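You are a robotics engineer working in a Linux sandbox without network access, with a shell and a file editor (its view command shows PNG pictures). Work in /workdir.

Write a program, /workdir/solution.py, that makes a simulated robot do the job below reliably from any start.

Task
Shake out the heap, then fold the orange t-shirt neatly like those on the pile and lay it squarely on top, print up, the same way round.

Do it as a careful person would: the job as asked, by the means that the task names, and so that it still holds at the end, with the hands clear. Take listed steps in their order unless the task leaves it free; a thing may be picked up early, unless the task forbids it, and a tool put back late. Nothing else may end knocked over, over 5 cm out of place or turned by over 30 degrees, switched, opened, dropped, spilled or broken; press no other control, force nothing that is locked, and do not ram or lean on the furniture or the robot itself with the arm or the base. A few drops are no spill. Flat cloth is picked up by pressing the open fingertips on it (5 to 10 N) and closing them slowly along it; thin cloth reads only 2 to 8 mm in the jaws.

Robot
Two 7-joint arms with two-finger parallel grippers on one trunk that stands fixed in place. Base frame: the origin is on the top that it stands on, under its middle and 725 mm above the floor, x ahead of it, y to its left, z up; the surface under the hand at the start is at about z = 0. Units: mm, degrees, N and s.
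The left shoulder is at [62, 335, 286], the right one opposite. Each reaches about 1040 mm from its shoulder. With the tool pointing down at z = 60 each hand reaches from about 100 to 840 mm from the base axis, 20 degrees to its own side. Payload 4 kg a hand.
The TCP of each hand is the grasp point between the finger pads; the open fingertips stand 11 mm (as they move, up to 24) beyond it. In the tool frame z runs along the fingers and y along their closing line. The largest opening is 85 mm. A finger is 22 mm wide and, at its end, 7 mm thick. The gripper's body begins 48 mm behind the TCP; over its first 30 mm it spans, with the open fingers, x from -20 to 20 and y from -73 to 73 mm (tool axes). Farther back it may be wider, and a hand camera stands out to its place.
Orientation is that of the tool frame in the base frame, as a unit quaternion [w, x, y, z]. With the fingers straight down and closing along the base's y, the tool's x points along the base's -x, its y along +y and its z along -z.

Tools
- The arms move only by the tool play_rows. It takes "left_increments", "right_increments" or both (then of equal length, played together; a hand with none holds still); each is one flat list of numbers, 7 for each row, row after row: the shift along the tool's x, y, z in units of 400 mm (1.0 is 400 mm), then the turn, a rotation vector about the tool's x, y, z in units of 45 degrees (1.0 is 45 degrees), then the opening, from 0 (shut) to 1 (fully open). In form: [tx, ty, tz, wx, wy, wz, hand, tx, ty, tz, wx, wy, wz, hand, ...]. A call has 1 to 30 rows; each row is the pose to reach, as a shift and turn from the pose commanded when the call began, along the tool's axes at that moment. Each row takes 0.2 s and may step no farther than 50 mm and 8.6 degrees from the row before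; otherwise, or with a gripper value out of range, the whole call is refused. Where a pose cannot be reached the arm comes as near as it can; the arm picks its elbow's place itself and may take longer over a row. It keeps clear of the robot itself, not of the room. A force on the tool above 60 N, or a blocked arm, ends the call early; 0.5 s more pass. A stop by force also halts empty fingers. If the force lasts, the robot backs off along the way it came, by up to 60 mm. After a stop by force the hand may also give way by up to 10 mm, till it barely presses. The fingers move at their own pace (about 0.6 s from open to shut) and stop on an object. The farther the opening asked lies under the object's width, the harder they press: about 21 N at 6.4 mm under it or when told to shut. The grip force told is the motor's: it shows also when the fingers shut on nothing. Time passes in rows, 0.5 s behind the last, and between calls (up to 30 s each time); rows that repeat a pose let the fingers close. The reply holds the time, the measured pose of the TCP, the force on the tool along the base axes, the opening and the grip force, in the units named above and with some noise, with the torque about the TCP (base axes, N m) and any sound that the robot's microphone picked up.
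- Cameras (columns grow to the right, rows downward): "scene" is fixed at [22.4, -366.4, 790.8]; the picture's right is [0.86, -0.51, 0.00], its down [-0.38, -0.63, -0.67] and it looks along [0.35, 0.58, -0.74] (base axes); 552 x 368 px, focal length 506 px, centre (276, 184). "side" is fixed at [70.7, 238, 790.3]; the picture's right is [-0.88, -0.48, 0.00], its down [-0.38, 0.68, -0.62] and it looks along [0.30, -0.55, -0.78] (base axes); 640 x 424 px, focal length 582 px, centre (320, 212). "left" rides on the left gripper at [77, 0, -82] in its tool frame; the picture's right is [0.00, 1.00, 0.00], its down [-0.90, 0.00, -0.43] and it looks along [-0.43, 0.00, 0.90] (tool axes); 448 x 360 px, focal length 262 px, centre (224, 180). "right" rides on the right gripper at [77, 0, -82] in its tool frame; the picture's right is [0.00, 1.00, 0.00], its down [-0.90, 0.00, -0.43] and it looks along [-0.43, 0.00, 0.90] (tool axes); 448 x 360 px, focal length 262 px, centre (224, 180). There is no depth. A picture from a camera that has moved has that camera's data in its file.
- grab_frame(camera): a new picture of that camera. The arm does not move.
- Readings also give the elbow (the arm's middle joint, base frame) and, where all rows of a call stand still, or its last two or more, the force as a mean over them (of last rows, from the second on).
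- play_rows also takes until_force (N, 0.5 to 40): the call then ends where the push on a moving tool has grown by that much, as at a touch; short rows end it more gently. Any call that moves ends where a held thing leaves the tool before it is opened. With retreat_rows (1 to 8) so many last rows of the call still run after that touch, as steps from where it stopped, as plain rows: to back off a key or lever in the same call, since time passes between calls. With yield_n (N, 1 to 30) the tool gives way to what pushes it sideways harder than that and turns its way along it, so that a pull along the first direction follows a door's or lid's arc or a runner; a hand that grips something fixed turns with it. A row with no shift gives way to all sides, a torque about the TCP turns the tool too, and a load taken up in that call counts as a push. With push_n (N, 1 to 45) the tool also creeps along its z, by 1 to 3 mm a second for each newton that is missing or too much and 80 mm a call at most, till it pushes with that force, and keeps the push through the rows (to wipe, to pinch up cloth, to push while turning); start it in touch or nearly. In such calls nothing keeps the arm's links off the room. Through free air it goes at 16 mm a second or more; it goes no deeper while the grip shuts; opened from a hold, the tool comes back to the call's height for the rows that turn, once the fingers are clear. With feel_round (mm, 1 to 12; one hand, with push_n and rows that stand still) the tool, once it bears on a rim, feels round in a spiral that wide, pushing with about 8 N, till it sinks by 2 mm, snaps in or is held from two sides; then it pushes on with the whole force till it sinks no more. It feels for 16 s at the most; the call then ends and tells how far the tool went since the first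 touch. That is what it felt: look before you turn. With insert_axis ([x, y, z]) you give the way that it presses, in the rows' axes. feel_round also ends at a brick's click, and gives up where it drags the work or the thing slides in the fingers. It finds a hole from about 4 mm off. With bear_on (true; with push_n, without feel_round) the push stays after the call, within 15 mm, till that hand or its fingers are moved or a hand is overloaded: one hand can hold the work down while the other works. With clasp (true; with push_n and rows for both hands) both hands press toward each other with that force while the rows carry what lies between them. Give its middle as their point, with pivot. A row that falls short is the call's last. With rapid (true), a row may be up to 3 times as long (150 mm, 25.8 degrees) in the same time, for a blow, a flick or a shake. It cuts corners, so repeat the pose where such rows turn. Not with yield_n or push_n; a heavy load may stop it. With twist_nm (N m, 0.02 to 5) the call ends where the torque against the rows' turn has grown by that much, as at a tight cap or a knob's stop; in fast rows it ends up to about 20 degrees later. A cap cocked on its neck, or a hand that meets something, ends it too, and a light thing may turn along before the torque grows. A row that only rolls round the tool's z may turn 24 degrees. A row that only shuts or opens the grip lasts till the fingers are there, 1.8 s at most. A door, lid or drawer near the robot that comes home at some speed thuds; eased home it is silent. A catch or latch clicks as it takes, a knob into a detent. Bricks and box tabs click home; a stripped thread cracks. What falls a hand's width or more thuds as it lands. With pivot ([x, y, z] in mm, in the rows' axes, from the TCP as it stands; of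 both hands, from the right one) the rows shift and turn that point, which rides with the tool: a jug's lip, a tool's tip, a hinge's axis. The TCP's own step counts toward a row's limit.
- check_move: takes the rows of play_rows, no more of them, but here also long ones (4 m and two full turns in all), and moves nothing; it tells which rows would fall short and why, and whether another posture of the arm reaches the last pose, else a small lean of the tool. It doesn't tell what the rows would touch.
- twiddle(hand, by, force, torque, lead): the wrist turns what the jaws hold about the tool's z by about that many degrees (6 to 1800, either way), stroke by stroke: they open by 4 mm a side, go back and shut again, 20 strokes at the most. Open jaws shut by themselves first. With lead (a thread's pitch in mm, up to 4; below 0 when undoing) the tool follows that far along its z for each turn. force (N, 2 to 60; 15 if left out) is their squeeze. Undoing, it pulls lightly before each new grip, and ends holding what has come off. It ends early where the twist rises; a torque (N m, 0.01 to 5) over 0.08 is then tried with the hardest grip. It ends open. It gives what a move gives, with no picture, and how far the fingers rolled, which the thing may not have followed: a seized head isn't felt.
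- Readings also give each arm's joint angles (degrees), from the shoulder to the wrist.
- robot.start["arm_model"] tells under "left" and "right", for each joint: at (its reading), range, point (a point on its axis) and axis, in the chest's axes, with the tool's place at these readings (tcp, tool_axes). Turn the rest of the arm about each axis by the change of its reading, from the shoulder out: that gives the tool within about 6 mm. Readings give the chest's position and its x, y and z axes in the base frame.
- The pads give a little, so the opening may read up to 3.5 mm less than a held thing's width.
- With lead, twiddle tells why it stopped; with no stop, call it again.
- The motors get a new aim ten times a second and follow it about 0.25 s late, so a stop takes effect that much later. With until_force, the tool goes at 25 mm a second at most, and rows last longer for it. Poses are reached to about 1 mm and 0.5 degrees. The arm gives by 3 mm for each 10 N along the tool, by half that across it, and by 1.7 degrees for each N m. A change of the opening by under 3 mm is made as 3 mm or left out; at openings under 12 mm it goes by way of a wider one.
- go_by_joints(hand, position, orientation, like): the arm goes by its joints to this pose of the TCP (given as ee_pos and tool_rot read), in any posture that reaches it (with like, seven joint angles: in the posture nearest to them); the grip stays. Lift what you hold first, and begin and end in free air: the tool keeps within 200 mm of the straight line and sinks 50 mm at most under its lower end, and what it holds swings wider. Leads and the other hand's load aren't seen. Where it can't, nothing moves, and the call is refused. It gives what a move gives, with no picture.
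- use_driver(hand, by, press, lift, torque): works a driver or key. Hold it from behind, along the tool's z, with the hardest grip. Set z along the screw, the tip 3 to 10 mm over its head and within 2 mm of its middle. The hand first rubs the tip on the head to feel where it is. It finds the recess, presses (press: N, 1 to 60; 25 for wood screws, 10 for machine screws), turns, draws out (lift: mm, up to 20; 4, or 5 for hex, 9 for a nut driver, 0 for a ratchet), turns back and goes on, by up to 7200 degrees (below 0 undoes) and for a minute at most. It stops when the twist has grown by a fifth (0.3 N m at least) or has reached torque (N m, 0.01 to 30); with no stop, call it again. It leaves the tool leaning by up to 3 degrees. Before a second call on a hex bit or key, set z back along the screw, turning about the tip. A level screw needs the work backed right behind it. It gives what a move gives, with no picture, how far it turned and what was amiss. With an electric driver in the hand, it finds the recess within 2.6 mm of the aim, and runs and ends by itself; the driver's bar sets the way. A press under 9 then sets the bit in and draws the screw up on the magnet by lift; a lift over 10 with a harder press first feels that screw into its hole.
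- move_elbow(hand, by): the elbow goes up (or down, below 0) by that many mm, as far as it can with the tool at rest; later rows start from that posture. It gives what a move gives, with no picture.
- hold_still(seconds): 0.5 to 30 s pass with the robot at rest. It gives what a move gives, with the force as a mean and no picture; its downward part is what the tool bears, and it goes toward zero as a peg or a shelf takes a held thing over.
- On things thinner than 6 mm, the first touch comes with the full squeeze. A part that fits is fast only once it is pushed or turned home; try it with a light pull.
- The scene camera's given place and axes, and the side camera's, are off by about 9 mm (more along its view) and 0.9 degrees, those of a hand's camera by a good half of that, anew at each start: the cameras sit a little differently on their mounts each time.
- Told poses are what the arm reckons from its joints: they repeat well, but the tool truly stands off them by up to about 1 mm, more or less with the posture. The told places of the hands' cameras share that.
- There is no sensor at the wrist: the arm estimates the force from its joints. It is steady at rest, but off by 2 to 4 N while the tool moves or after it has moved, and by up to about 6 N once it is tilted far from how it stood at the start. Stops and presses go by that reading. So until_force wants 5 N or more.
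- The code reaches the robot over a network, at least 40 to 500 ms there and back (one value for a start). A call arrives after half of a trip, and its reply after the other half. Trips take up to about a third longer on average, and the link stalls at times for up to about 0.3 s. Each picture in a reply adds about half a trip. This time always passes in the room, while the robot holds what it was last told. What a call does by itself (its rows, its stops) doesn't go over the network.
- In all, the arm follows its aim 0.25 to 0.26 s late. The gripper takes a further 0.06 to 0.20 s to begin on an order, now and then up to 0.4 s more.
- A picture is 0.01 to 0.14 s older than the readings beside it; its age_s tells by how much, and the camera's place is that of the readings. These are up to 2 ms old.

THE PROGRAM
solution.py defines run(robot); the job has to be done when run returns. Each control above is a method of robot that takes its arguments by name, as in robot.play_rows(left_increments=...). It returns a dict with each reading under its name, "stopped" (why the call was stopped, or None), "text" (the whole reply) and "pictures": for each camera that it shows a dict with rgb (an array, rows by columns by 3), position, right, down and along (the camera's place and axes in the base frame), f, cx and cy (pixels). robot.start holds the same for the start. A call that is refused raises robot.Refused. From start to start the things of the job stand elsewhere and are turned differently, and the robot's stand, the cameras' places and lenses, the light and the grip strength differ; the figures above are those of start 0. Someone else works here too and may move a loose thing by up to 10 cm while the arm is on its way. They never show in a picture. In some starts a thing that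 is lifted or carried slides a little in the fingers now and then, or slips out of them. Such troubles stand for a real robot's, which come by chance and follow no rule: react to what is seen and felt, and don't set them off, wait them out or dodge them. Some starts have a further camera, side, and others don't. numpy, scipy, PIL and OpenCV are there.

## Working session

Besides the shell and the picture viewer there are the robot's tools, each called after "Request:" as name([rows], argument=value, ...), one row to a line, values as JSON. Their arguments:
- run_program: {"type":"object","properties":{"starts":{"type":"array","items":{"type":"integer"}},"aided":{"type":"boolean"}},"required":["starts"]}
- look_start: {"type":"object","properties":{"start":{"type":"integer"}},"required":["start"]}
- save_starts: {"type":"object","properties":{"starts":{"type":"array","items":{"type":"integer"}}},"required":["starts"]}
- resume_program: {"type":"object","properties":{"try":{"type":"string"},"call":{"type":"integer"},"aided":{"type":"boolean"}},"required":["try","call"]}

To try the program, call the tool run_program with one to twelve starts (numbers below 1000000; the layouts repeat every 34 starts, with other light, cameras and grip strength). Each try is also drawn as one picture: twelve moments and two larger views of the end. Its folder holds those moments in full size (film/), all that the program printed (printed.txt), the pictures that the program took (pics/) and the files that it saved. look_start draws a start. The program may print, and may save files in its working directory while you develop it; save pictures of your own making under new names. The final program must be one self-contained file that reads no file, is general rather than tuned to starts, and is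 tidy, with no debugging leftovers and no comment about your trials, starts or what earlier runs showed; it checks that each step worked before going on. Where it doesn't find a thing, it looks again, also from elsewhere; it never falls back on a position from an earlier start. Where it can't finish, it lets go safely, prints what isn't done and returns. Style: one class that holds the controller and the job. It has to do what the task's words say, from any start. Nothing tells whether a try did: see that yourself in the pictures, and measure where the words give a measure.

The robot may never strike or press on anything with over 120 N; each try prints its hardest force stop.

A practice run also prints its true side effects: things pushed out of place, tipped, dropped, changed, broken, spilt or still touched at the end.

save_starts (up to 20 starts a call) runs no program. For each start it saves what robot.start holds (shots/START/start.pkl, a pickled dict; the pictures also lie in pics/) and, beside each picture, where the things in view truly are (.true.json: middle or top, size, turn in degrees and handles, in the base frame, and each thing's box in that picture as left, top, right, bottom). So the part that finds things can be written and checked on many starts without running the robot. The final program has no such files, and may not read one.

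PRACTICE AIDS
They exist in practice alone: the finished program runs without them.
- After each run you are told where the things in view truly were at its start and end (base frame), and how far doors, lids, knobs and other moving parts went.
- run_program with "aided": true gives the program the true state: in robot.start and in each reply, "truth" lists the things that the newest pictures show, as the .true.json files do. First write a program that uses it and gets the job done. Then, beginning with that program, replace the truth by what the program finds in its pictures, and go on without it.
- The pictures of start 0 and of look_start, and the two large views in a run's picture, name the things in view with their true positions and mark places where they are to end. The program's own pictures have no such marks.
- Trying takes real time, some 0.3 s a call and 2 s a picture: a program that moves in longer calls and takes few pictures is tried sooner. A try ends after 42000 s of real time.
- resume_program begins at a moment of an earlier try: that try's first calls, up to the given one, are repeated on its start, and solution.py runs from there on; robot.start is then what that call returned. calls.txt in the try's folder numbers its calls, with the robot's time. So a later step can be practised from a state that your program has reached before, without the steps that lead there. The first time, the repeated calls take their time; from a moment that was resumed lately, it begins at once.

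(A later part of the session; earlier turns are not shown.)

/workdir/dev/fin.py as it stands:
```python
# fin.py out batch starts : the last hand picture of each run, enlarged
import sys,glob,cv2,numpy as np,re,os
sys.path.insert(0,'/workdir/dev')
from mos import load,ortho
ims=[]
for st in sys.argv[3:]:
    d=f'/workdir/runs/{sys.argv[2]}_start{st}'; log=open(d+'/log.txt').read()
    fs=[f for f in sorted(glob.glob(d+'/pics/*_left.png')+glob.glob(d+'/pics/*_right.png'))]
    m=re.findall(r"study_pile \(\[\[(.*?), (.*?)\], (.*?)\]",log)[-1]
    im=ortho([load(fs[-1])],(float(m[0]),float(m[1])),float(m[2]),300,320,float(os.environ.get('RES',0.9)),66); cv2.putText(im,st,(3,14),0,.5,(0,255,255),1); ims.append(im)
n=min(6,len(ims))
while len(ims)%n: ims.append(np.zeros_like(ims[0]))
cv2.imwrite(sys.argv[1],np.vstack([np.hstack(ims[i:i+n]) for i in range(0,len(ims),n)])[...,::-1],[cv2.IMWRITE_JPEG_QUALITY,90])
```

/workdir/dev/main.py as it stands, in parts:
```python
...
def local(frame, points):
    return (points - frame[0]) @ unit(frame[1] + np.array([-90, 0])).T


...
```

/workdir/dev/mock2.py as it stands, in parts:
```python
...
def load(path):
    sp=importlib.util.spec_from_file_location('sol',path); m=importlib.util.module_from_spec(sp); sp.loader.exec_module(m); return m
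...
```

Request:
run_program(starts=[4,6,12,17,27,33,31,8,13,26,30,10], aided=true)

```text
start 4: the program ran to its end; ended at 270 s after 117 calls; force stops 0; side effects: none; picture: runs/013_start4/film.png
truly, at the start (base frame, mm): orange t-shirt middle [469.0, -149.0, 32.0], its own corners (two of the hem, then the upper outer ends) [[414.0, -206.0, 1.0], [461.0, -151.0, 1.0], [572.0, -188.0, 1.0], [376.0, -130.0, 1.0]], the middle of its top edge [546.0, -108.0, 5.0], 20% lying open; folded orange t-shirt middle [458.0, -536.0, 37.0], turned -75.0 degrees; folded orange t-shirt middle [462.0, -528.0, 16.0], turned -78.0 degrees; shirt board middle [462.0, -530.0, 3.0], turned -76.0 degrees
truly, at the end (base frame, mm): orange t-shirt middle [429.0, -590.0, 53.0], its own corners (two of the hem, then the upper outer ends) [[536.0, -450.0, 59.0], [541.0, -550.0, 75.0], [460.0, -614.0, 68.0], [255.0, -644.0, -20.0]], the middle of its top edge [479.0, -664.0, 51.0], 39% lying open; folded orange t-shirt middle [459.0, -536.0, 37.0], turned -75.0 degrees; folded orange t-shirt middle [462.0, -528.0, 16.0], turned -78.0 degrees; shirt board middle [462.0, -530.0, 3.0], turned -76.0 degrees; checked duster middle [701.0, -327.0, 21.0], its own corners [[696.0, -355.0, 1.0], [659.0, -246.0, 1.0], [691.0, -279.0, 44.0], [718.0, -465.0, 1.0]], 21% lying open
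Not done: the shirt isn't neatly on the pile, because the shirt doesn't lie squarely on the pile

start 6: the program ran to its end; ended at 303 s after 123 calls; force stops 0; side effects: none; picture: runs/013_start6/film.png
truly, at the start (base frame, mm): orange t-shirt middle [468.0, -173.0, 32.0], its own corners (two of the hem, then the upper outer ends) [[396.0, -207.0, 1.0], [461.0, -172.0, 1.0], [550.0, -247.0, 1.0], [389.0, -122.0, 1.0]], the middle of its top edge [554.0, -164.0, 5.0], 21% lying open; folded orange t-shirt middle [550.0, -541.0, 37.0], turned -46.0 degrees
truly, at the end (base frame, mm): orange t-shirt middle [519.0, -499.0, 49.0], its own corners (two of the hem, then the upper outer ends) [[596.0, -454.0, 63.0], [643.0, -506.0, 63.0], [514.0, -425.0, 36.0], [434.0, -480.0, 18.0]], the middle of its top edge [403.0, -429.0, 2.0], 32% lying open; folded orange t-shirt middle [550.0, -540.0, 37.0], turned -46.0 degrees; folded orange t-shirt middle [550.0, -532.0, 16.0], turned -49.0 degrees; shirt board middle [551.0, -534.0, 3.0], turned -47.0 degrees; checked duster middle [701.0, -327.0, 21.0], its own corners [[696.0, -355.0, 1.0], [659.0, -246.0, 1.0], [691.0, -279.0, 44.0], [718.0, -465.0, 1.0]], 21% lying open
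Not done: the shirt isn't neatly on the pile, because the shirt doesn't lie squarely on the pile

start 12: the program ran to its end; ended at 320 s after 138 calls; force stops 0; side effects: none; picture: runs/013_start12/film.png
truly, at the start (base frame, mm): orange t-shirt middle [460.0, -55.0, 32.0], its own corners (two of the hem, then the upper outer ends) [[390.0, -94.0, 1.0], [452.0, -55.0, 1.0], [547.0, -123.0, 1.0], [377.0, -10.0, 1.0]], the middle of its top edge [545.0, -40.0, 5.0], 21% lying open; folded orange t-shirt middle [453.0, -484.0, 37.0], turned -32.0 degrees; folded orange t-shirt middle [450.0, -476.0, 16.0], turned -35.0 degrees; shirt board middle [451.0, -477.0, 3.0], turned -34.0 degrees; checked duster middle [631.0, -256.0, 21.0], its own corners [[626.0, -284.0, 1.0], [588.0, -175.0, 1.0], [620.0, -208.0, 44.0], [648.0, -394.0, 1.0]], 21% lying open
truly, at the end (base frame, mm): orange t-shirt middle [447.0, -478.0, 54.0], its own corners (two of the hem, then the upper outer ends) [[404.0, -353.0, 8.0], [588.0, -487.0, 34.0], [495.0, -445.0, 55.0], [436.0, -397.0, 62.0]], the middle of its top edge [507.0, -384.0, 48.0], 35% lying open; shirt board middle [451.0, -477.0, 3.0], turned -34.0 degrees; checked duster middle [631.0, -257.0, 21.0], its own corners [[626.0, -284.0, 1.0], [588.0, -176.0, 1.0], [623.0, -214.0, 43.0], [648.0, -394.0, 1.0]], 21% lying open

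start 17: the program ran to its end; ended at 528 s after 195 calls; force stops 0; side effects: none; picture: runs/013_start17/film.png
truly, at the start (base frame, mm): orange t-shirt middle [553.0, -94.0, 32.0], its own corners (two of the hem, then the upper outer ends) [[503.0, -156.0, 1.0], [546.0, -97.0, 1.0], [659.0, -124.0, 1.0], [459.0, -83.0, 1.0]], the middle of its top edge [626.0, -47.0, 5.0], 21% lying open; folded orange t-shirt middle [451.0, -524.0, 37.0], turned -22.0 degrees; folded orange t-shirt middle [448.0, -517.0, 16.0], turned -24.0 degrees; shirt board middle [449.0, -518.0, 3.0], turned -23.0 degrees; checked duster middle [701.0, -327.0, 21.0], its own corners [[696.0, -355.0, 1.0], [659.0, -246.0, 1.0], [691.0, -279.0, 44.0], [718.0, -465.0, 1.0]], 21% lying open
truly, at the end (base frame, mm): orange t-shirt middle [440.0, -520.0, 60.0], its own corners (two of the hem, then the upper outer ends) [[421.0, -435.0, 54.0], [547.0, -457.0, 52.0], [418.0, -484.0, 73.0], [400.0, -473.0, 58.0]], the middle of its top edge [484.0, -416.0, 49.0], 29% lying open; folded orange t-shirt middle [448.0, -522.0, 37.0], turned -21.0 degrees; shirt board middle [445.0, -513.0, 3.0], turned -22.0 degrees

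start 27: the program ran to its end; ended at 286 s after 122 calls; force stops 0; side effects: none; picture: runs/013_start27/film.png
truly, at the start (base frame, mm): orange t-shirt middle [417.0, -73.0, 32.0], its own corners (two of the hem, then the upper outer ends) [[378.0, -143.0, 1.0], [410.0, -77.0, 1.0], [526.0, -84.0, 1.0], [322.0, -79.0, 1.0]], the middle of its top edge [480.0, -14.0, 5.0], 20% lying open; folded orange t-shirt middle [381.0, -443.0, 37.0], turned -21.0 degrees; checked duster middle [631.0, -256.0, 21.0], its own corners [[626.0, -284.0, 1.0], [588.0, -175.0, 1.0], [620.0, -208.0, 44.0], [648.0, -394.0, 1.0]], 21% lying open; folded orange t-shirt middle [377.0, -435.0, 16.0], turned -23.0 degrees; shirt board middle [379.0, -436.0, 3.0], turned -22.0 degrees
truly, at the end (base frame, mm): orange t-shirt middle [376.0, -449.0, 54.0], its own corners (two of the hem, then the upper outer ends) [[288.0, -331.0, 5.0], [494.0, -417.0, 34.0], [462.0, -386.0, 54.0], [411.0, -425.0, 66.0]], the middle of its top edge [379.0, -331.0, 49.0], 36% lying open; folded orange t-shirt middle [381.0, -443.0, 37.0], turned -21.0 degrees; folded orange t-shirt middle [377.0, -435.0, 16.0], turned -23.0 degrees; shirt board middle [379.0, -436.0, 3.0], turned -22.0 degrees

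start 33: the program ran to its end; ended at 593 s after 206 calls; force stops 0; side effects: none; picture: runs/013_start33/film.png
truly, at the start (base frame, mm): orange t-shirt middle [489.0, -24.0, 32.0], its own corners (two of the hem, then the upper outer ends) [[417.0, -58.0, 1.0], [481.0, -23.0, 1.0], [571.0, -97.0, 1.0], [409.0, 27.0, 1.0]], the middle of its top edge [575.0, -14.0, 5.0], 20% lying open; folded orange t-shirt middle [391.0, -408.0, 37.0], turned -59.0 degrees; folded orange t-shirt middle [392.0, -400.0, 16.0], turned -61.0 degrees; shirt board middle [393.0, -401.0, 3.0], turned -60.0 degrees; checked duster middle [631.0, -256.0, 21.0], its own corners [[626.0, -284.0, 1.0], [588.0, -175.0, 1.0], [620.0, -208.0, 44.0], [648.0, -394.0, 1.0]], 21% lying open
truly, at the end (base frame, mm): orange t-shirt middle [310.0, -30.0, 6.0], its own corners (two of the hem, then the upper outer ends) [[522.0, 133.0, 10.0], [525.0, -187.0, 7.0], [208.0, -205.0, 5.0], [202.0, 202.0, 15.0]], the middle of its top edge [261.0, -36.0, 2.0], 79% lying open
Not done: the shirt isn't neatly on the pile, because the shirt doesn't come to lie flat

start 31: the program ran to its end; ended at 327 s after 133 calls; force stops 0; side effects: none; picture: runs/013_start31/film.png
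truly, at the start (base frame, mm): orange t-shirt middle [388.0, -47.0, 32.0], its own corners (two of the hem, then the upper outer ends) [[326.0, -96.0, 1.0], [380.0, -48.0, 1.0], [486.0, -98.0, 1.0], [299.0, -16.0, 1.0]], the middle of its top edge [469.0, -16.0, 5.0], 20% lying open; checked duster middle [631.0, -256.0, 21.0], its own corners [[626.0, -284.0, 1.0], [588.0, -175.0, 1.0], [620.0, -208.0, 44.0], [648.0, -394.0, 1.0]], 21% lying open; folded orange t-shirt middle [409.0, -448.0, 37.0], turned -73.0 degrees; folded orange t-shirt middle [412.0, -441.0, 16.0], turned -75.0 degrees; shirt board middle [412.0, -442.0, 3.0], turned -74.0 degrees
truly, at the end (base frame, mm): orange t-shirt middle [408.0, -447.0, 59.0], its own corners (two of the hem, then the upper outer ends) [[440.0, -314.0, 11.0], [518.0, -505.0, 59.0], [440.0, -416.0, 62.0], [479.0, -445.0, 57.0]], the middle of its top edge [521.0, -432.0, 49.0], 33% lying open; folded orange t-shirt middle [407.0, -450.0, 37.0], turned -73.0 degrees; folded orange t-shirt middle [412.0, -441.0, 16.0], turned -75.0 degrees; shirt board middle [412.0, -442.0, 3.0], turned -74.0 degrees; checked duster middle [631.0, -256.0, 21.0], its own corners [[626.0, -284.0, 1.0], [588.0, -176.0, 1.0], [621.0, -209.0, 43.0], [648.0, -394.0, 1.0]], 22% lying open

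start 8: the program ran to its end; ended at 276 s after 111 calls; force stops 0; side effects: none; picture: runs/013_start8/film.png
truly, at the start (base frame, mm): orange t-shirt middle [366.0, -97.0, 32.0], its own corners (two of the hem, then the upper outer ends) [[304.0, -145.0, 1.0], [359.0, -98.0, 1.0], [463.0, -150.0, 1.0], [277.0, -65.0, 1.0]], the middle of its top edge [448.0, -68.0, 5.0], 21% lying open; folded orange t-shirt middle [381.0, -508.0, 37.0], turned -33.0 degrees; folded orange t-shirt middle [379.0, -500.0, 16.0], turned -36.0 degrees; shirt board middle [380.0, -501.0, 3.0], turned -34.0 degrees; checked duster middle [560.0, -327.0, 21.0], its own corners [[555.0, -355.0, 1.0], [518.0, -246.0, 1.0], [550.0, -279.0, 44.0], [577.0, -465.0, 1.0]], 21% lying open
truly, at the end (base frame, mm): orange t-shirt middle [268.0, -53.0, 6.0], its own corners (two of the hem, then the upper outer ends) [[503.0, -4.0, 8.0], [468.0, -151.0, 16.0], [188.0, -67.0, 10.0], [198.0, 181.0, 5.0]], the middle of its top edge [71.0, -41.0, 2.0], 75% lying open; checked duster middle [560.0, -327.0, 21.0], its own corners [[555.0, -355.0, 1.0], [518.0, -246.0, 1.0], [550.0, -279.0, 44.0], [577.0, -465.0, 1.0]], 21% lying open
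Not done: the shirt isn't neatly on the pile, because a fold doesn't stay

start 13: the program ran to its end; ended at 373 s after 151 calls; force stops 0; side effects: none; picture: runs/013_start13/film.png
truly, at the start (base frame, mm): orange t-shirt middle [502.0, -340.0, 32.0], its own corners (two of the hem, then the upper outer ends) [[425.0, -360.0, 1.0], [495.0, -338.0, 1.0], [569.0, -428.0, 1.0], [434.0, -275.0, 1.0]], the middle of its top edge [589.0, -347.0, 5.0], 20% lying open; checked duster middle [465.0, -627.0, 21.0], its own corners [[441.0, -643.0, 1.0], [492.0, -540.0, 1.0], [491.0, -586.0, 44.0], [379.0, -737.0, 1.0]], 21% lying open; folded orange t-shirt middle [204.0, -618.0, 37.0], turned -91.0 degrees; folded orange t-shirt middle [210.0, -612.0, 16.0], turned -94.0 degrees
truly, at the end (base frame, mm): orange t-shirt middle [203.0, -618.0, 59.0], its own corners (two of the hem, then the upper outer ends) [[280.0, -563.0, 54.0], [254.0, -730.0, 15.0], [298.0, -668.0, 55.0], [217.0, -644.0, 63.0]], the middle of its top edge [323.0, -586.0, 42.0], 32% lying open; folded orange t-shirt middle [203.0, -618.0, 37.0], turned -91.0 degrees; shirt board middle [209.0, -613.0, 3.0], turned -92.0 degrees; checked duster middle [463.0, -629.0, 20.0], its own corners [[441.0, -643.0, 1.0], [492.0, -540.0, 1.0], [483.0, -599.0, 42.0], [379.0, -737.0, 1.0]], 21% lying open

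start 26: the program ran to its end; ended at 330 s after 131 calls; force stops 0; side effects: none; picture: runs/013_start26/film.png
truly, at the start (base frame, mm): orange t-shirt middle [462.0, -28.0, 32.0], its own corners (two of the hem, then the upper outer ends) [[428.0, -99.0, 1.0], [456.0, -32.0, 1.0], [572.0, -32.0, 1.0], [368.0, -38.0, 1.0]], the middle of its top edge [523.0, 35.0, 5.0], 21% lying open; folded orange t-shirt middle [359.0, -436.0, 37.0], turned -32.0 degrees; checked duster middle [631.0, -256.0, 21.0], its own corners [[626.0, -284.0, 1.0], [588.0, -175.0, 1.0], [620.0, -208.0, 44.0], [648.0, -394.0, 1.0]], 21% lying open; folded orange t-shirt middle [357.0, -428.0, 16.0], turned -35.0 degrees; shirt board middle [358.0, -429.0, 3.0], turned -33.0 degrees
truly, at the end (base frame, mm): orange t-shirt middle [356.0, -439.0, 58.0], its own corners (two of the hem, then the upper outer ends) [[351.0, -308.0, 61.0], [450.0, -379.0, 57.0], [392.0, -417.0, 65.0], [361.0, -412.0, 53.0]], the middle of its top edge [393.0, -351.0, 53.0], 32% lying open; folded orange t-shirt middle [359.0, -439.0, 37.0], turned -32.0 degrees; folded orange t-shirt middle [357.0, -429.0, 16.0], turned -35.0 degrees; shirt board middle [358.0, -429.0, 3.0], turned -33.0 degrees

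start 30: the program ran to its end; ended at 373 s after 154 calls; force stops 0; side effects: none; picture: runs/013_start30/film.png
truly, at the start (base frame, mm): orange t-shirt middle [468.0, -51.0, 32.0], its own corners (two of the hem, then the upper outer ends) [[432.0, -122.0, 1.0], [461.0, -56.0, 1.0], [578.0, -58.0, 1.0], [374.0, -61.0, 1.0]], the middle of its top edge [529.0, 10.0, 5.0], 20% lying open; folded orange t-shirt middle [434.0, -431.0, 37.0], turned -26.0 degrees; folded orange t-shirt middle [431.0, -423.0, 16.0], turned -29.0 degrees; shirt board middle [432.0, -424.0, 3.0], turned -27.0 degrees; checked duster middle [631.0, -256.0, 21.0], its own corners [[626.0, -284.0, 1.0], [588.0, -175.0, 1.0], [620.0, -208.0, 44.0], [648.0, -394.0, 1.0]], 21% lying open
truly, at the end (base frame, mm): orange t-shirt middle [427.0, -434.0, 60.0], its own corners (two of the hem, then the upper outer ends) [[441.0, -330.0, 62.0], [534.0, -348.0, 47.0], [526.0, -442.0, 49.0], [394.0, -408.0, 54.0]], the middle of its top edge [465.0, -349.0, 54.0], 31% lying open; folded orange t-shirt middle [434.0, -431.0, 37.0], turned -26.0 degrees; folded orange t-shirt middle [431.0, -423.0, 16.0], turned -29.0 degrees; shirt board middle [432.0, -424.0, 3.0], turned -27.0 degrees; checked duster middle [631.0, -256.0, 21.0], its own corners [[626.0, -284.0, 1.0], [588.0, -175.0, 1.0], [620.0, -208.0, 44.0], [648.0, -394.0, 1.0]], 21% lying open
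Not done: the shirt isn't neatly on the pile, because the shirt doesn't lie squarely on the pile

start 10: the program ran to its end; ended at 390 s after 148 calls; force stops 0; side effects: none; picture: runs/013_start10/film.png
truly, at the start (base frame, mm): orange t-shirt middle [396.0, 70.0, 32.0], its own corners (two of the hem, then the upper outer ends) [[351.0, 5.0, 1.0], [389.0, 67.0, 1.0], [504.0, 49.0, 1.0], [302.0, 74.0, 1.0]], the middle of its top edge [466.0, 122.0, 5.0], 20% lying open; checked duster middle [560.0, -186.0, 21.0], its own corners [[555.0, -213.0, 1.0], [518.0, -105.0, 1.0], [550.0, -138.0, 44.0], [577.0, -323.0, 1.0]], 21% lying open; folded orange t-shirt middle [397.0, -362.0, 37.0], turned -42.0 degrees; folded orange t-shirt middle [396.0, -354.0, 16.0], turned -44.0 degrees; shirt board middle [397.0, -355.0, 3.0], turned -43.0 degrees
truly, at the end (base frame, mm): orange t-shirt middle [386.0, -370.0, 61.0], its own corners (two of the hem, then the upper outer ends) [[409.0, -229.0, 54.0], [478.0, -362.0, 53.0], [417.0, -330.0, 68.0], [422.0, -388.0, 62.0]], the middle of its top edge [446.0, -277.0, 51.0], 30% lying open; folded orange t-shirt middle [397.0, -363.0, 37.0], turned -42.0 degrees; folded orange t-shirt middle [396.0, -354.0, 16.0], turned -44.0 degrees; shirt board middle [397.0, -355.0, 3.0], turned -43.0 degrees; checked duster middle [559.0, -187.0, 20.0], its own corners [[555.0, -213.0, 1.0], [516.0, -105.0, 1.0], [554.0, -151.0, 43.0], [577.0, -323.0, 1.0]], 22% lying open
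```

```bash
cd /workdir; python3 dev/fin.py /tmp/a.jpg 013 12 17 27 31 13 10 26 30 4 6; RES=2.8 SKIP=1 N=10 python3 dev/stages.py /tmp/b.jpg 013 12 27 31 13 10 26
```

```text
(no output)
```

View /tmp/a.jpg

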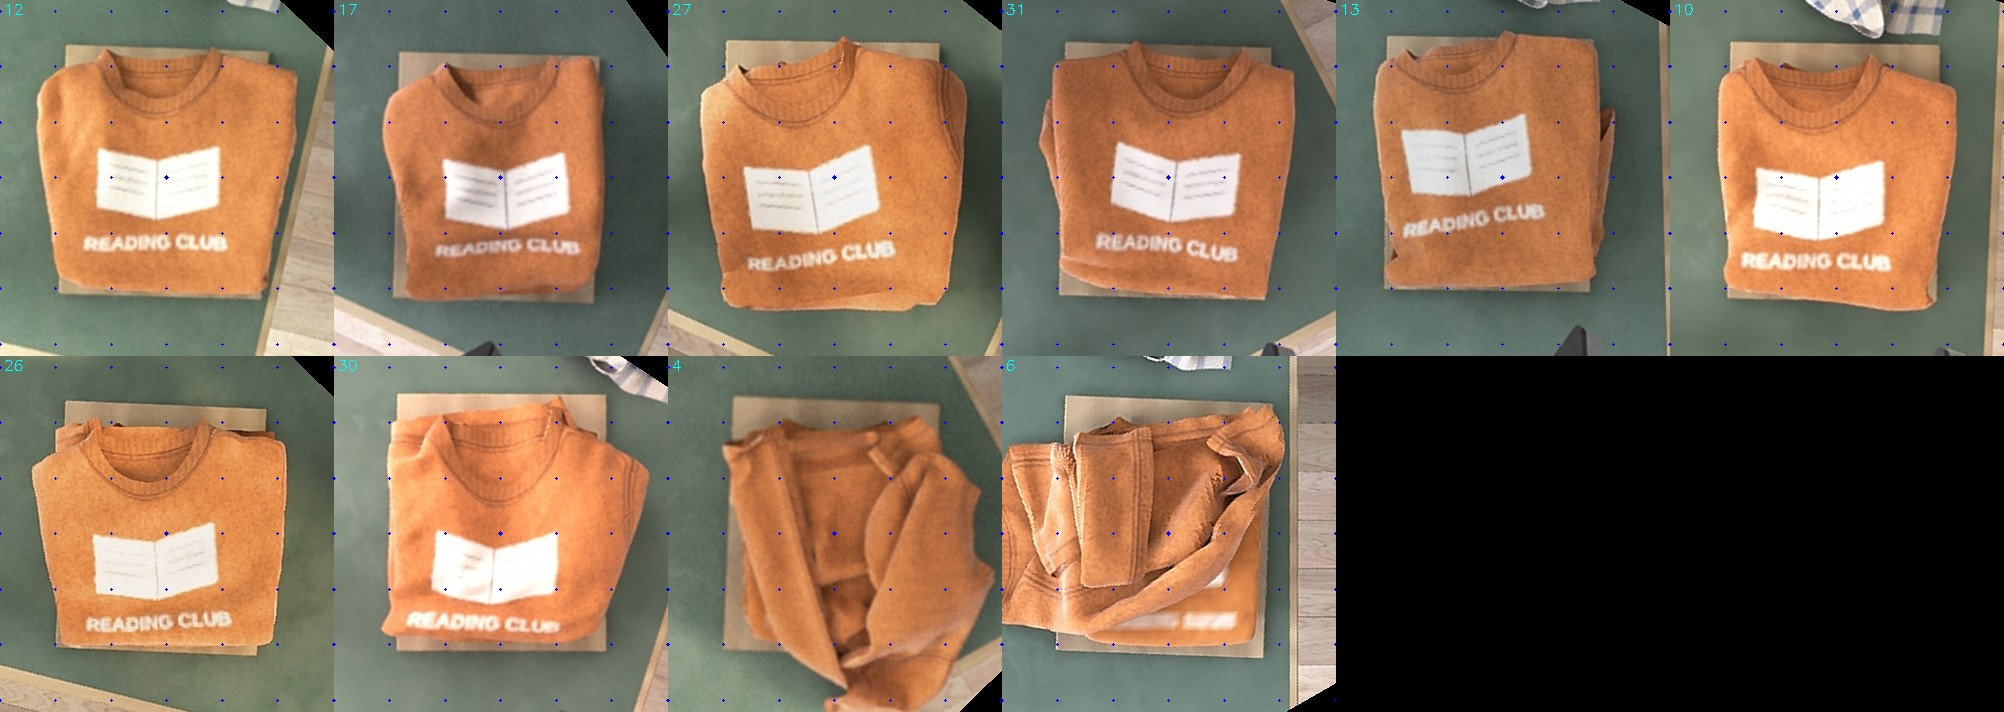

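View /tmp/b.jpg

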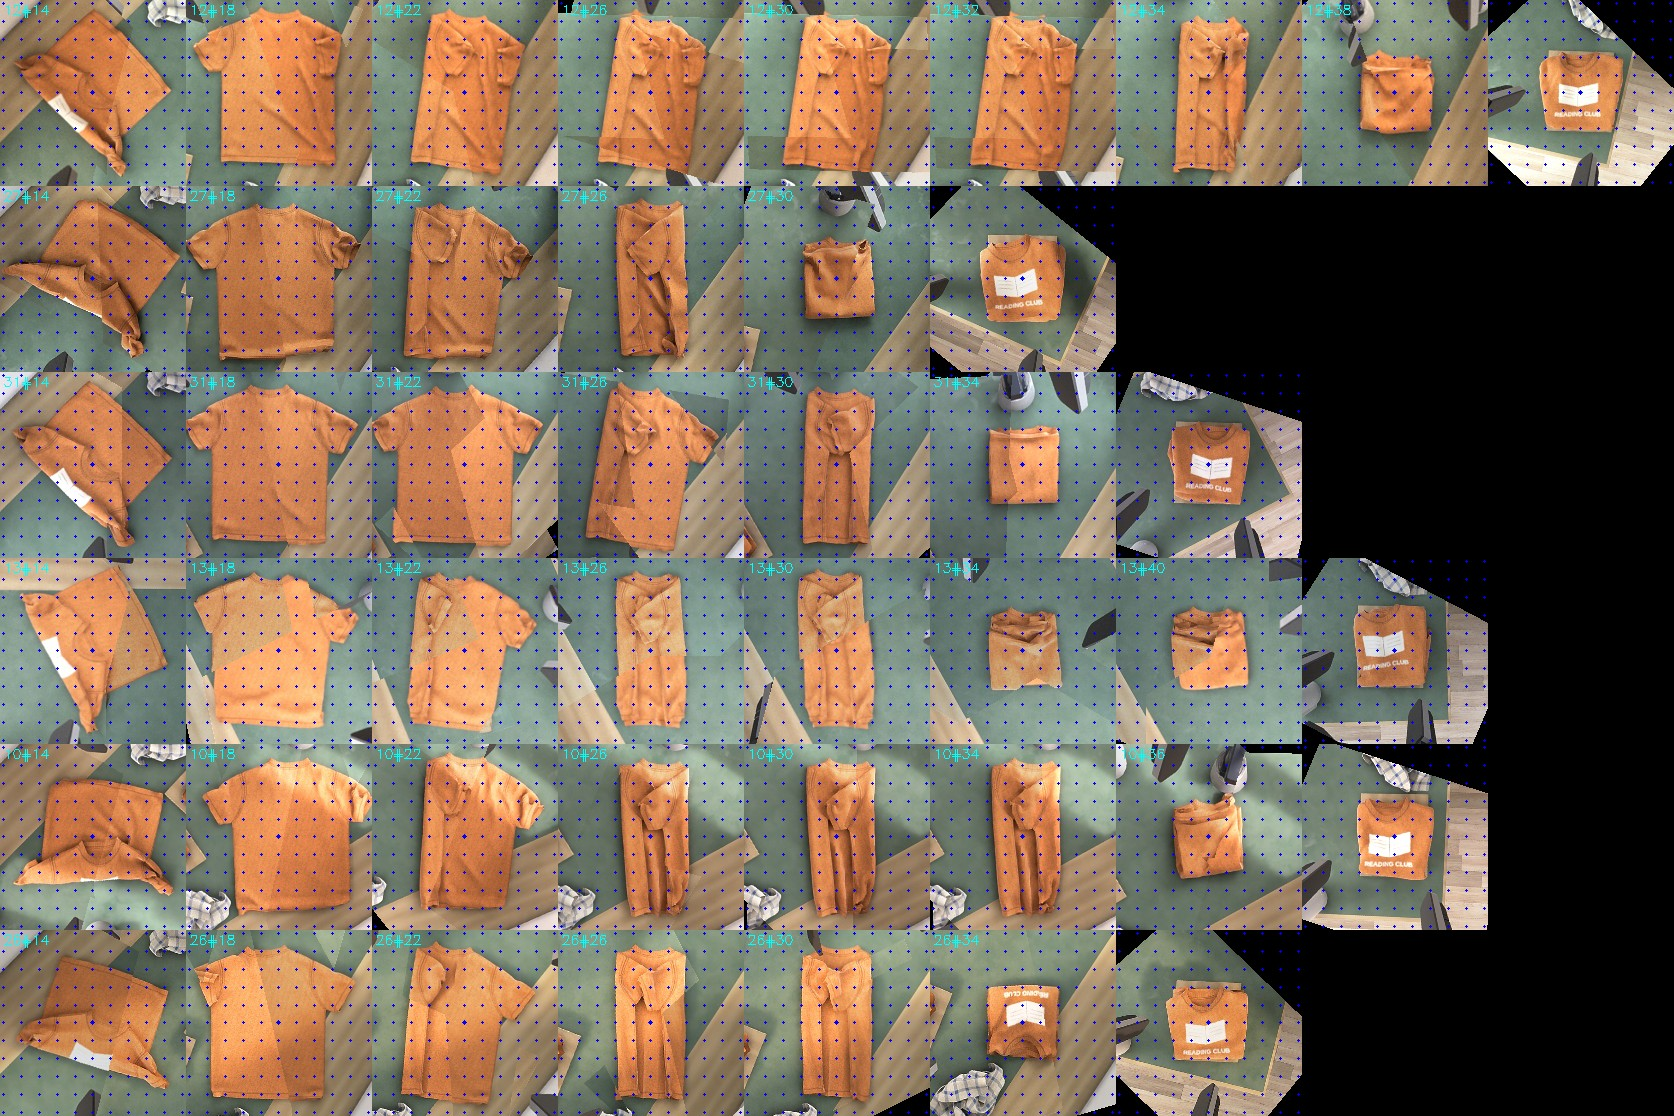

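```bash
cd /workdir; cat > dev/score.py <<'E'
# score.py batch [starts]: the end state in the pile's true frame
import sys,glob,pickle,numpy as np,re,os,json
sys.path.insert(0,'/workdir/dev')
from main import local
sts=sys.argv[2:] or [d.split('start')[1] for d in sorted(glob.glob(f'/workdir/runs/{sys.argv[1]}_start*'))]
for st in sts:
    d=f'/workdir/runs/{sys.argv[1]}_start{st}'; calls=pickle.load(open(d+'/calls.pkl','rb')); o=f=None
    for n,k,r in calls:
        for t in r.get('truth') or []:
            if t['name']=='orange t-shirt': o=t
            if t['name'].startswith('folded') and t['centre'][2]>28: f=t
    if o is None: continue
    F=(np.array(f['centre'][:2]),f['yaw']+90); L=lambda p:np.round(np.r_[local(F,np.array(p[:2])),p[2:]]).astype(int).tolist()
    if os.environ.get('RAW'): print(o,f)
    print(st,'corners',[L(c)[:2] for c in o['corners']],'own',[L(c) for c in o['own_corners']],'neck',L(o['neck']),'top',o['top_z'],'size',o.get('size'))
E
RAW=1 python3 dev/score.py 013 12 | head -1; python3 dev/score.py 013 12 17 27 31 13 10 26 30; ls runs/013_start12 runs/013_start12/film | head -60 | tr '\n' ' '
```

```text
{'name': 'orange t-shirt', 'centre': [447.0, -478.0, 54.0], 'corners': [[316.0, -508.0, 58.0], [480.0, -617.0, 56.0], [606.0, -463.0, 60.0], [395.0, -348.0, 35.0]], 'top_z': 76.0, 'own_corners': [[404.0, -353.0, 8.0], [588.0, -487.0, 34.0], [495.0, -445.0, 55.0], [436.0, -397.0, 62.0]], 'lies_open': 0.35, 'neck': [507.0, -384.0, 48.0]} {'name': 'folded orange t-shirt', 'centre': [454.0, -485.0, 37.0], 'size': [189.0, 229.0, 21.0], 'yaw': -33.0, 'tilt': 0, 'foot_top_z': [27.0, 48.0]}
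12 corners [[-103, -94], [94, -97], [115, 101], [-124, 83]] own [[-114, 83, 8], [113, 71, 34], [13, 56, 55], [-63, 64, 62]] neck [-11, 114, 48] top 76.0 size None
17 corners [[-86, -102], [80, -95], [81, 118], [-109, 85]] own [[-56, 72, 54], [69, 96, 52], [-42, 25, 73], [-62, 29, 58]] neck [-4, 112, 49] top 81.0 size None
27 corners [[-97, -112], [87, -108], [123, 92], [-139, 71]] own [[-127, 71, 5], [96, 65, 34], [55, 82, 54], [22, 28, 66]] neck [-42, 104, 49] top 78.0 size None
31 corners [[85, -108], [111, 98], [-108, 104], [-101, -84]] own [[-120, 71, 11], [85, 90, 59], [-23, 41, 62], [16, 70, 57]] neck [16, 114, 49] top 85.0 size None
13 corners [[-93, -105], [95, -96], [99, 116], [-108, 101]] own [[-56, 76, 54], [111, 53, 15], [48, 96, 55], [26, 14, 63]] neck [-34, 119, 42] top 82.0 size None
10 corners [[85, -114], [108, 81], [-90, 106], [-98, -98]] own [[-81, 108, 54], [60, 55, 53], [-7, 38, 68], [35, -2, 62]] neck [-21, 97, 51] top 80.0 size None
26 corners [[-97, -105], [100, -94], [103, 102], [-112, 103]] own [[-76, 107, 61], [45, 99, 57], [16, 36, 65], [-13, 24, 53]] neck [-18, 93, 53] top 77.0 size None
30 corners [[-114, -91], [75, -100], [132, 52], [-107, 99]] own [[-38, 94, 62], [53, 118, 47], [88, 30, 49], [-46, 3, 54]] neck [-8, 87, 54] top 84.0 size None
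runs/013_start12: calls.pkl calls.txt cloth14.npy cloth18.npy cloth22.npy cloth26.npy cloth30.npy cloth32.npy cloth34.npy cloth38.npy cloth6.npy film film.png log.txt pics printed.txt solution.py space12.png squints.pkl state21.pkl state31.pkl state41.pkl state48.pkl state5.pkl state55.pkl state62.pkl state72.pkl state82.pkl  runs/013_start12/film: 00_0s.png 01_27s.png 02_50s.png 03_68s.png 04_91s.png 05_126s.png 06_144s.png 07_173s.png 08_205s.png 09_243s.png 10_285s.png 11_320s.png 
```

```bash
cd /workdir; for s in 12 27 31 13 10 26 30 8; do echo "== $s $(grep calibrate runs/013_start$s/log.txt | head -2| cut -d'(' -f2 | tr -d "\n'")"; grep -E "pinch|NO|LOST|play|lies_flat False|collar" runs/013_start$s/log.txt | sed -E "s/^\[ *[0-9]+ +([0-9]+)[^]]*\]/\1/; s/'//g; s/, /,/g; s/pinch \((.)[a-z]*,want/\1/; s/\[-?[0-9]+,-?[0-9]+\],l/l/g" | cut -c1-110; done
```

```text
== 12 left, [-1.2, 2.1])right, [-0.1, 1.3])
49 T,0,[(4.3,28),(5.3,26)],{l: (l0p0,10),r: (l-1p0,21)},11)
118 T,0,[(6.8,26),(1.2,29)],{r: (l-3p0,21),l: (l-3p0,15)},27)
134 lay LOST
151 T,0,[(2.5,28),(1.9,29)],{r: (l-3p6,30),l: (l-3p3,27)},36)
184 F,0,[(4.0,28),(0.0,26)],{r: (l-3p0,30),l: (l-3p1,30)},47)
201 F,0,[(3.1,28),(0.0,26)],{r: (l-3p0,30),l: (l-3p1,30)},53)
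220 F,0,[(3.7,28),(0.0,26)],{r: (l-3p0,30),l: (l-3p1,30)},60)
235 T,0,[(3.7,28),(2.8,27)],{r: (l-3p0,30),l: (l-3p1,30)},67)
266 T,0,[(7.1,28),(2.5,30)],{r: (l-9p6,13),l: (l-9p0,2)},78)
301 T,0,[(7.8,32),(7.8,34)],{r: (l-10p5,27),l: (l-10p1,34)},90)
== 27 left, [2.3, 0.7])right, [-2.9, -0.0])
59 T,12,[(3.2,26),(6.8,26)],{l: (l-12p1,29),r: (l-1p1,31)},13)
134 T,0,[(3.5,28),(2.4,26)],{r: (l-3p3,20),l: (l-3p0,20)},36)
173 T,0,[(1.9,27),(1.6,28)],{r: (l-3p0,31),l: (l-3p15,37)},47)
200 T,0,[(2.7,28),(3.5,27)],{r: (l-3p1,31),l: (l-3p3,25)},57)
232 T,0,[(2.4,27),(1.9,30)],{r: (l-9p2,4),l: (l-9p1,5)},68)
268 T,0,[(5.9,31),(3.5,32)],{r: (l-4p7,25),l: (l-4p0,37)},83)
== 31 left, [3.6, -3.8])right, [-3.3, 5.0])
44 T,0,[(6.5,28),(4.0,28)],{l: (l0p0,18),r: (l-14p2,23)},10)
128 T,0,[(2.3,26),(1.6,28)],{r: (l-3p6,21),l: (l-3p0,18)},32)
169 F,0,[(2.3,28),(0.0,27)],{r: (l-3p0,30),l: (l-3p23,31)},44)
196 T,0,[(2.0,28),(2.0,28)],{r: (l-3p0,30),l: (l-3p25,30)},54)
230 T,0,[(2.0,27),(2.9,27)],{r: (l-3p0,31),l: (l-3p6,29)},64)
263 T,0,[(3.2,28),(2.0,31)],{r: (l-5p0,10),l: (l-5p0,5)},75)
300 T,0,[(5.2,32),(5.9,35)],{r: (l-10p5,25),l: (l-10p2,29)},88)
== 13 left, [1.8, -0.6])right, [0.0, 0.0])
57 T,0,[(6.8,26),(6.8,27)],{l: (l-13p1,17),r: (l-0p0,21)},12)
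135 T,0,[(1.6,27),(1.6,26)],{r: (l-1p0,21),l: (l2p3,22)},31)
175 T,0,[(2.0,27),(1.6,28)],{l: (l0p1,14),r: (l-0p0,31)},42)
202 T,0,[(3.2,26),(1.6,28)],{l: (l0p0,30),r: (l0p22,29)},52)
222 edge_is_there left NO
224 F,2,None,{r: (l-7p0,36),l: (l-9p4,21)},59)
260 T,0,[(2.0,28),(2.8,28)],{l: (l-9p2,15),r: (l-7p5,27)},70)
315 F,1,[(7.6,33),(0.0,27)],{r: (l-10p23,25),l: (l-10p20,34)},88)
347 T,1,[(6.0,32),(3.6,30)],{r: (l-10p18,26),l: (l-10p17,31)},99)
== 10 left, [-5.4, 3.7])right, [-2.8, 2.4])
74 T,0,[(3.0,28),(4.9,27)],{l: (l3p0,36),r: (l-2p0,23)},14)
172 T,0,[(3.4,27),(2.7,26)],{r: (l-3p2,20),l: (l-3p1,14)},36)
208 T,0,[(1.9,26),(1.5,27)],{l: (l-3p1,23),r: (l-3p10,29)},46)
246 T,0,[(2.7,27),(1.9,28)],{l: (l-3p4,30),r: (l-3p21,30)},59)
282 edge_is_there left NO
285 F,0,None,{r: (l-9p21,17),l: (l-9p12,26)},71)
304 edge_is_there left NO
307 F,0,None,{r: (l-9p17,14),l: (l-9p9,25)},79)
329 T,0,[(4.2,30),(2.7,27)],{r: (l-9p18,16),l: (l-9p9,25)},87)
369 T,0,[(8.0,33),(8.0,29)],{r: (l-10p8,25),l: (l-10p0,9)},101)
== 26 left, [-1.8, 2.4])right, [0.5, 5.1])
68 T,9,[(3.6,27),(6.4,26)],{l: (l-35p2,8),r: (l-1p1,15)},12)
152 T,0,[(2.4,26),(2.4,26)],{r: (l-3p0,21),l: (l-3p1,20)},32)
188 T,0,[(2.4,28),(2.8,25)],{r: (l-3p1,30),l: (l-3p12,31)},42)
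218 T,0,[(2.4,26),(2.8,25)],{r: (l-3p0,30),l: (l-3p1,27)},52)
250 F,0,[(0.0,28),(3.6,28)],{l: (l-5p0,15),r: (l-7p2,25)},64)
267 T,0,[(2.4,28),(4.1,28)],{l: (l-7p1,17),r: (l-7p2,28)},71)
312 T,0,[(8.4,30),(6.0,32)],{l: (l-10p11,23),r: (l-10p0,25)},87)
== 30 left, [-2.1, -2.0])right, [0.0, 0.0])
66 T,0,[(6.5,29),(4.3,26)],{l: (l-0p0,19),r: (l2p0,14)},12)
120 T,0,[(3.2,28),(2.5,25)],{r: (l-3p0,20),l: (l-3p2,20)},28)
163 T,0,[(2.5,30),(2.5,26)],{r: (l-3p0,30),l: (l-3p6,29)},42)
195 T,0,[(2.5,30),(2.2,26)],{r: (l-3p0,30),l: (l-3p6,29)},53)
224 play [right hand out of reach,approached as far as the arm can: row 12 (row 12: the arm would meet the oth
226 play [right hand out of reach,approached as far as the arm can: row 3 (row 3: the arm would meet the other
231 play [right hand out of reach,approached as far as the arm can: row 2 (row 2: the arm would meet the other
235 play [left hand out of reach,approached as far as the arm can: row 2 (row 2: the arm would meet the other 
235 F,23,[(0.0,47),(0.0,65)],{r: (l-8p5,38),l: (l-11p35,3)},64)
273 play [right hand out of reach,approached as far as the arm can: row 6 (row 6: joint 4 at its end (1 is at 
273 T,15,[(18.7,36),(19.1,30)],{l: (l-8p6,18),r: (l-12p9,30)},76)
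275 play [right hand out of reach,approached as far as the arm can: row 1 (row 1: joint 4 at its end (1 is at 
277 lay LOST
303 T,13,[(3.6,34),(2.9,29)],{l: (l-8p5,20),r: (l-8p7,30)},87)
353 T,0,[(6.1,37),(2.9,33)],{l: (l-13p2,24),r: (l-12p4,25)},101)
== 8 left, [-0.9, -2.2])right, [2.9, -0.3])
64 T,0,[(4.2,29),(4.9,27)],{l: (l3p0,45),r: (l-6p0,4)},12)
137 T,0,[(1.9,27),(2.3,26)],{r: (l-3p1,27),l: (l-3p15,21)},31)
185 T,0,[(1.5,28),(1.9,27)],{r: (l-3p0,29),l: (l-3p25,27)},43)
217 F,0,[(0.0,27),(2.3,27)],{r: (l-3p10,30),l: (l-2p10,18)},54)
236 F,0,[(0.0,28),(2.7,26)],{r: (l-3p2,30),l: (l-3p10,19)},61)
253 F,0,[(0.0,27),(3.0,26)],{r: (l-3p0,29),l: (l-3p9,18)},68)
271 F,0,[(0.0,28),(2.7,28)],{r: (l-3p0,29),l: (l-2p9,17)},75)
```

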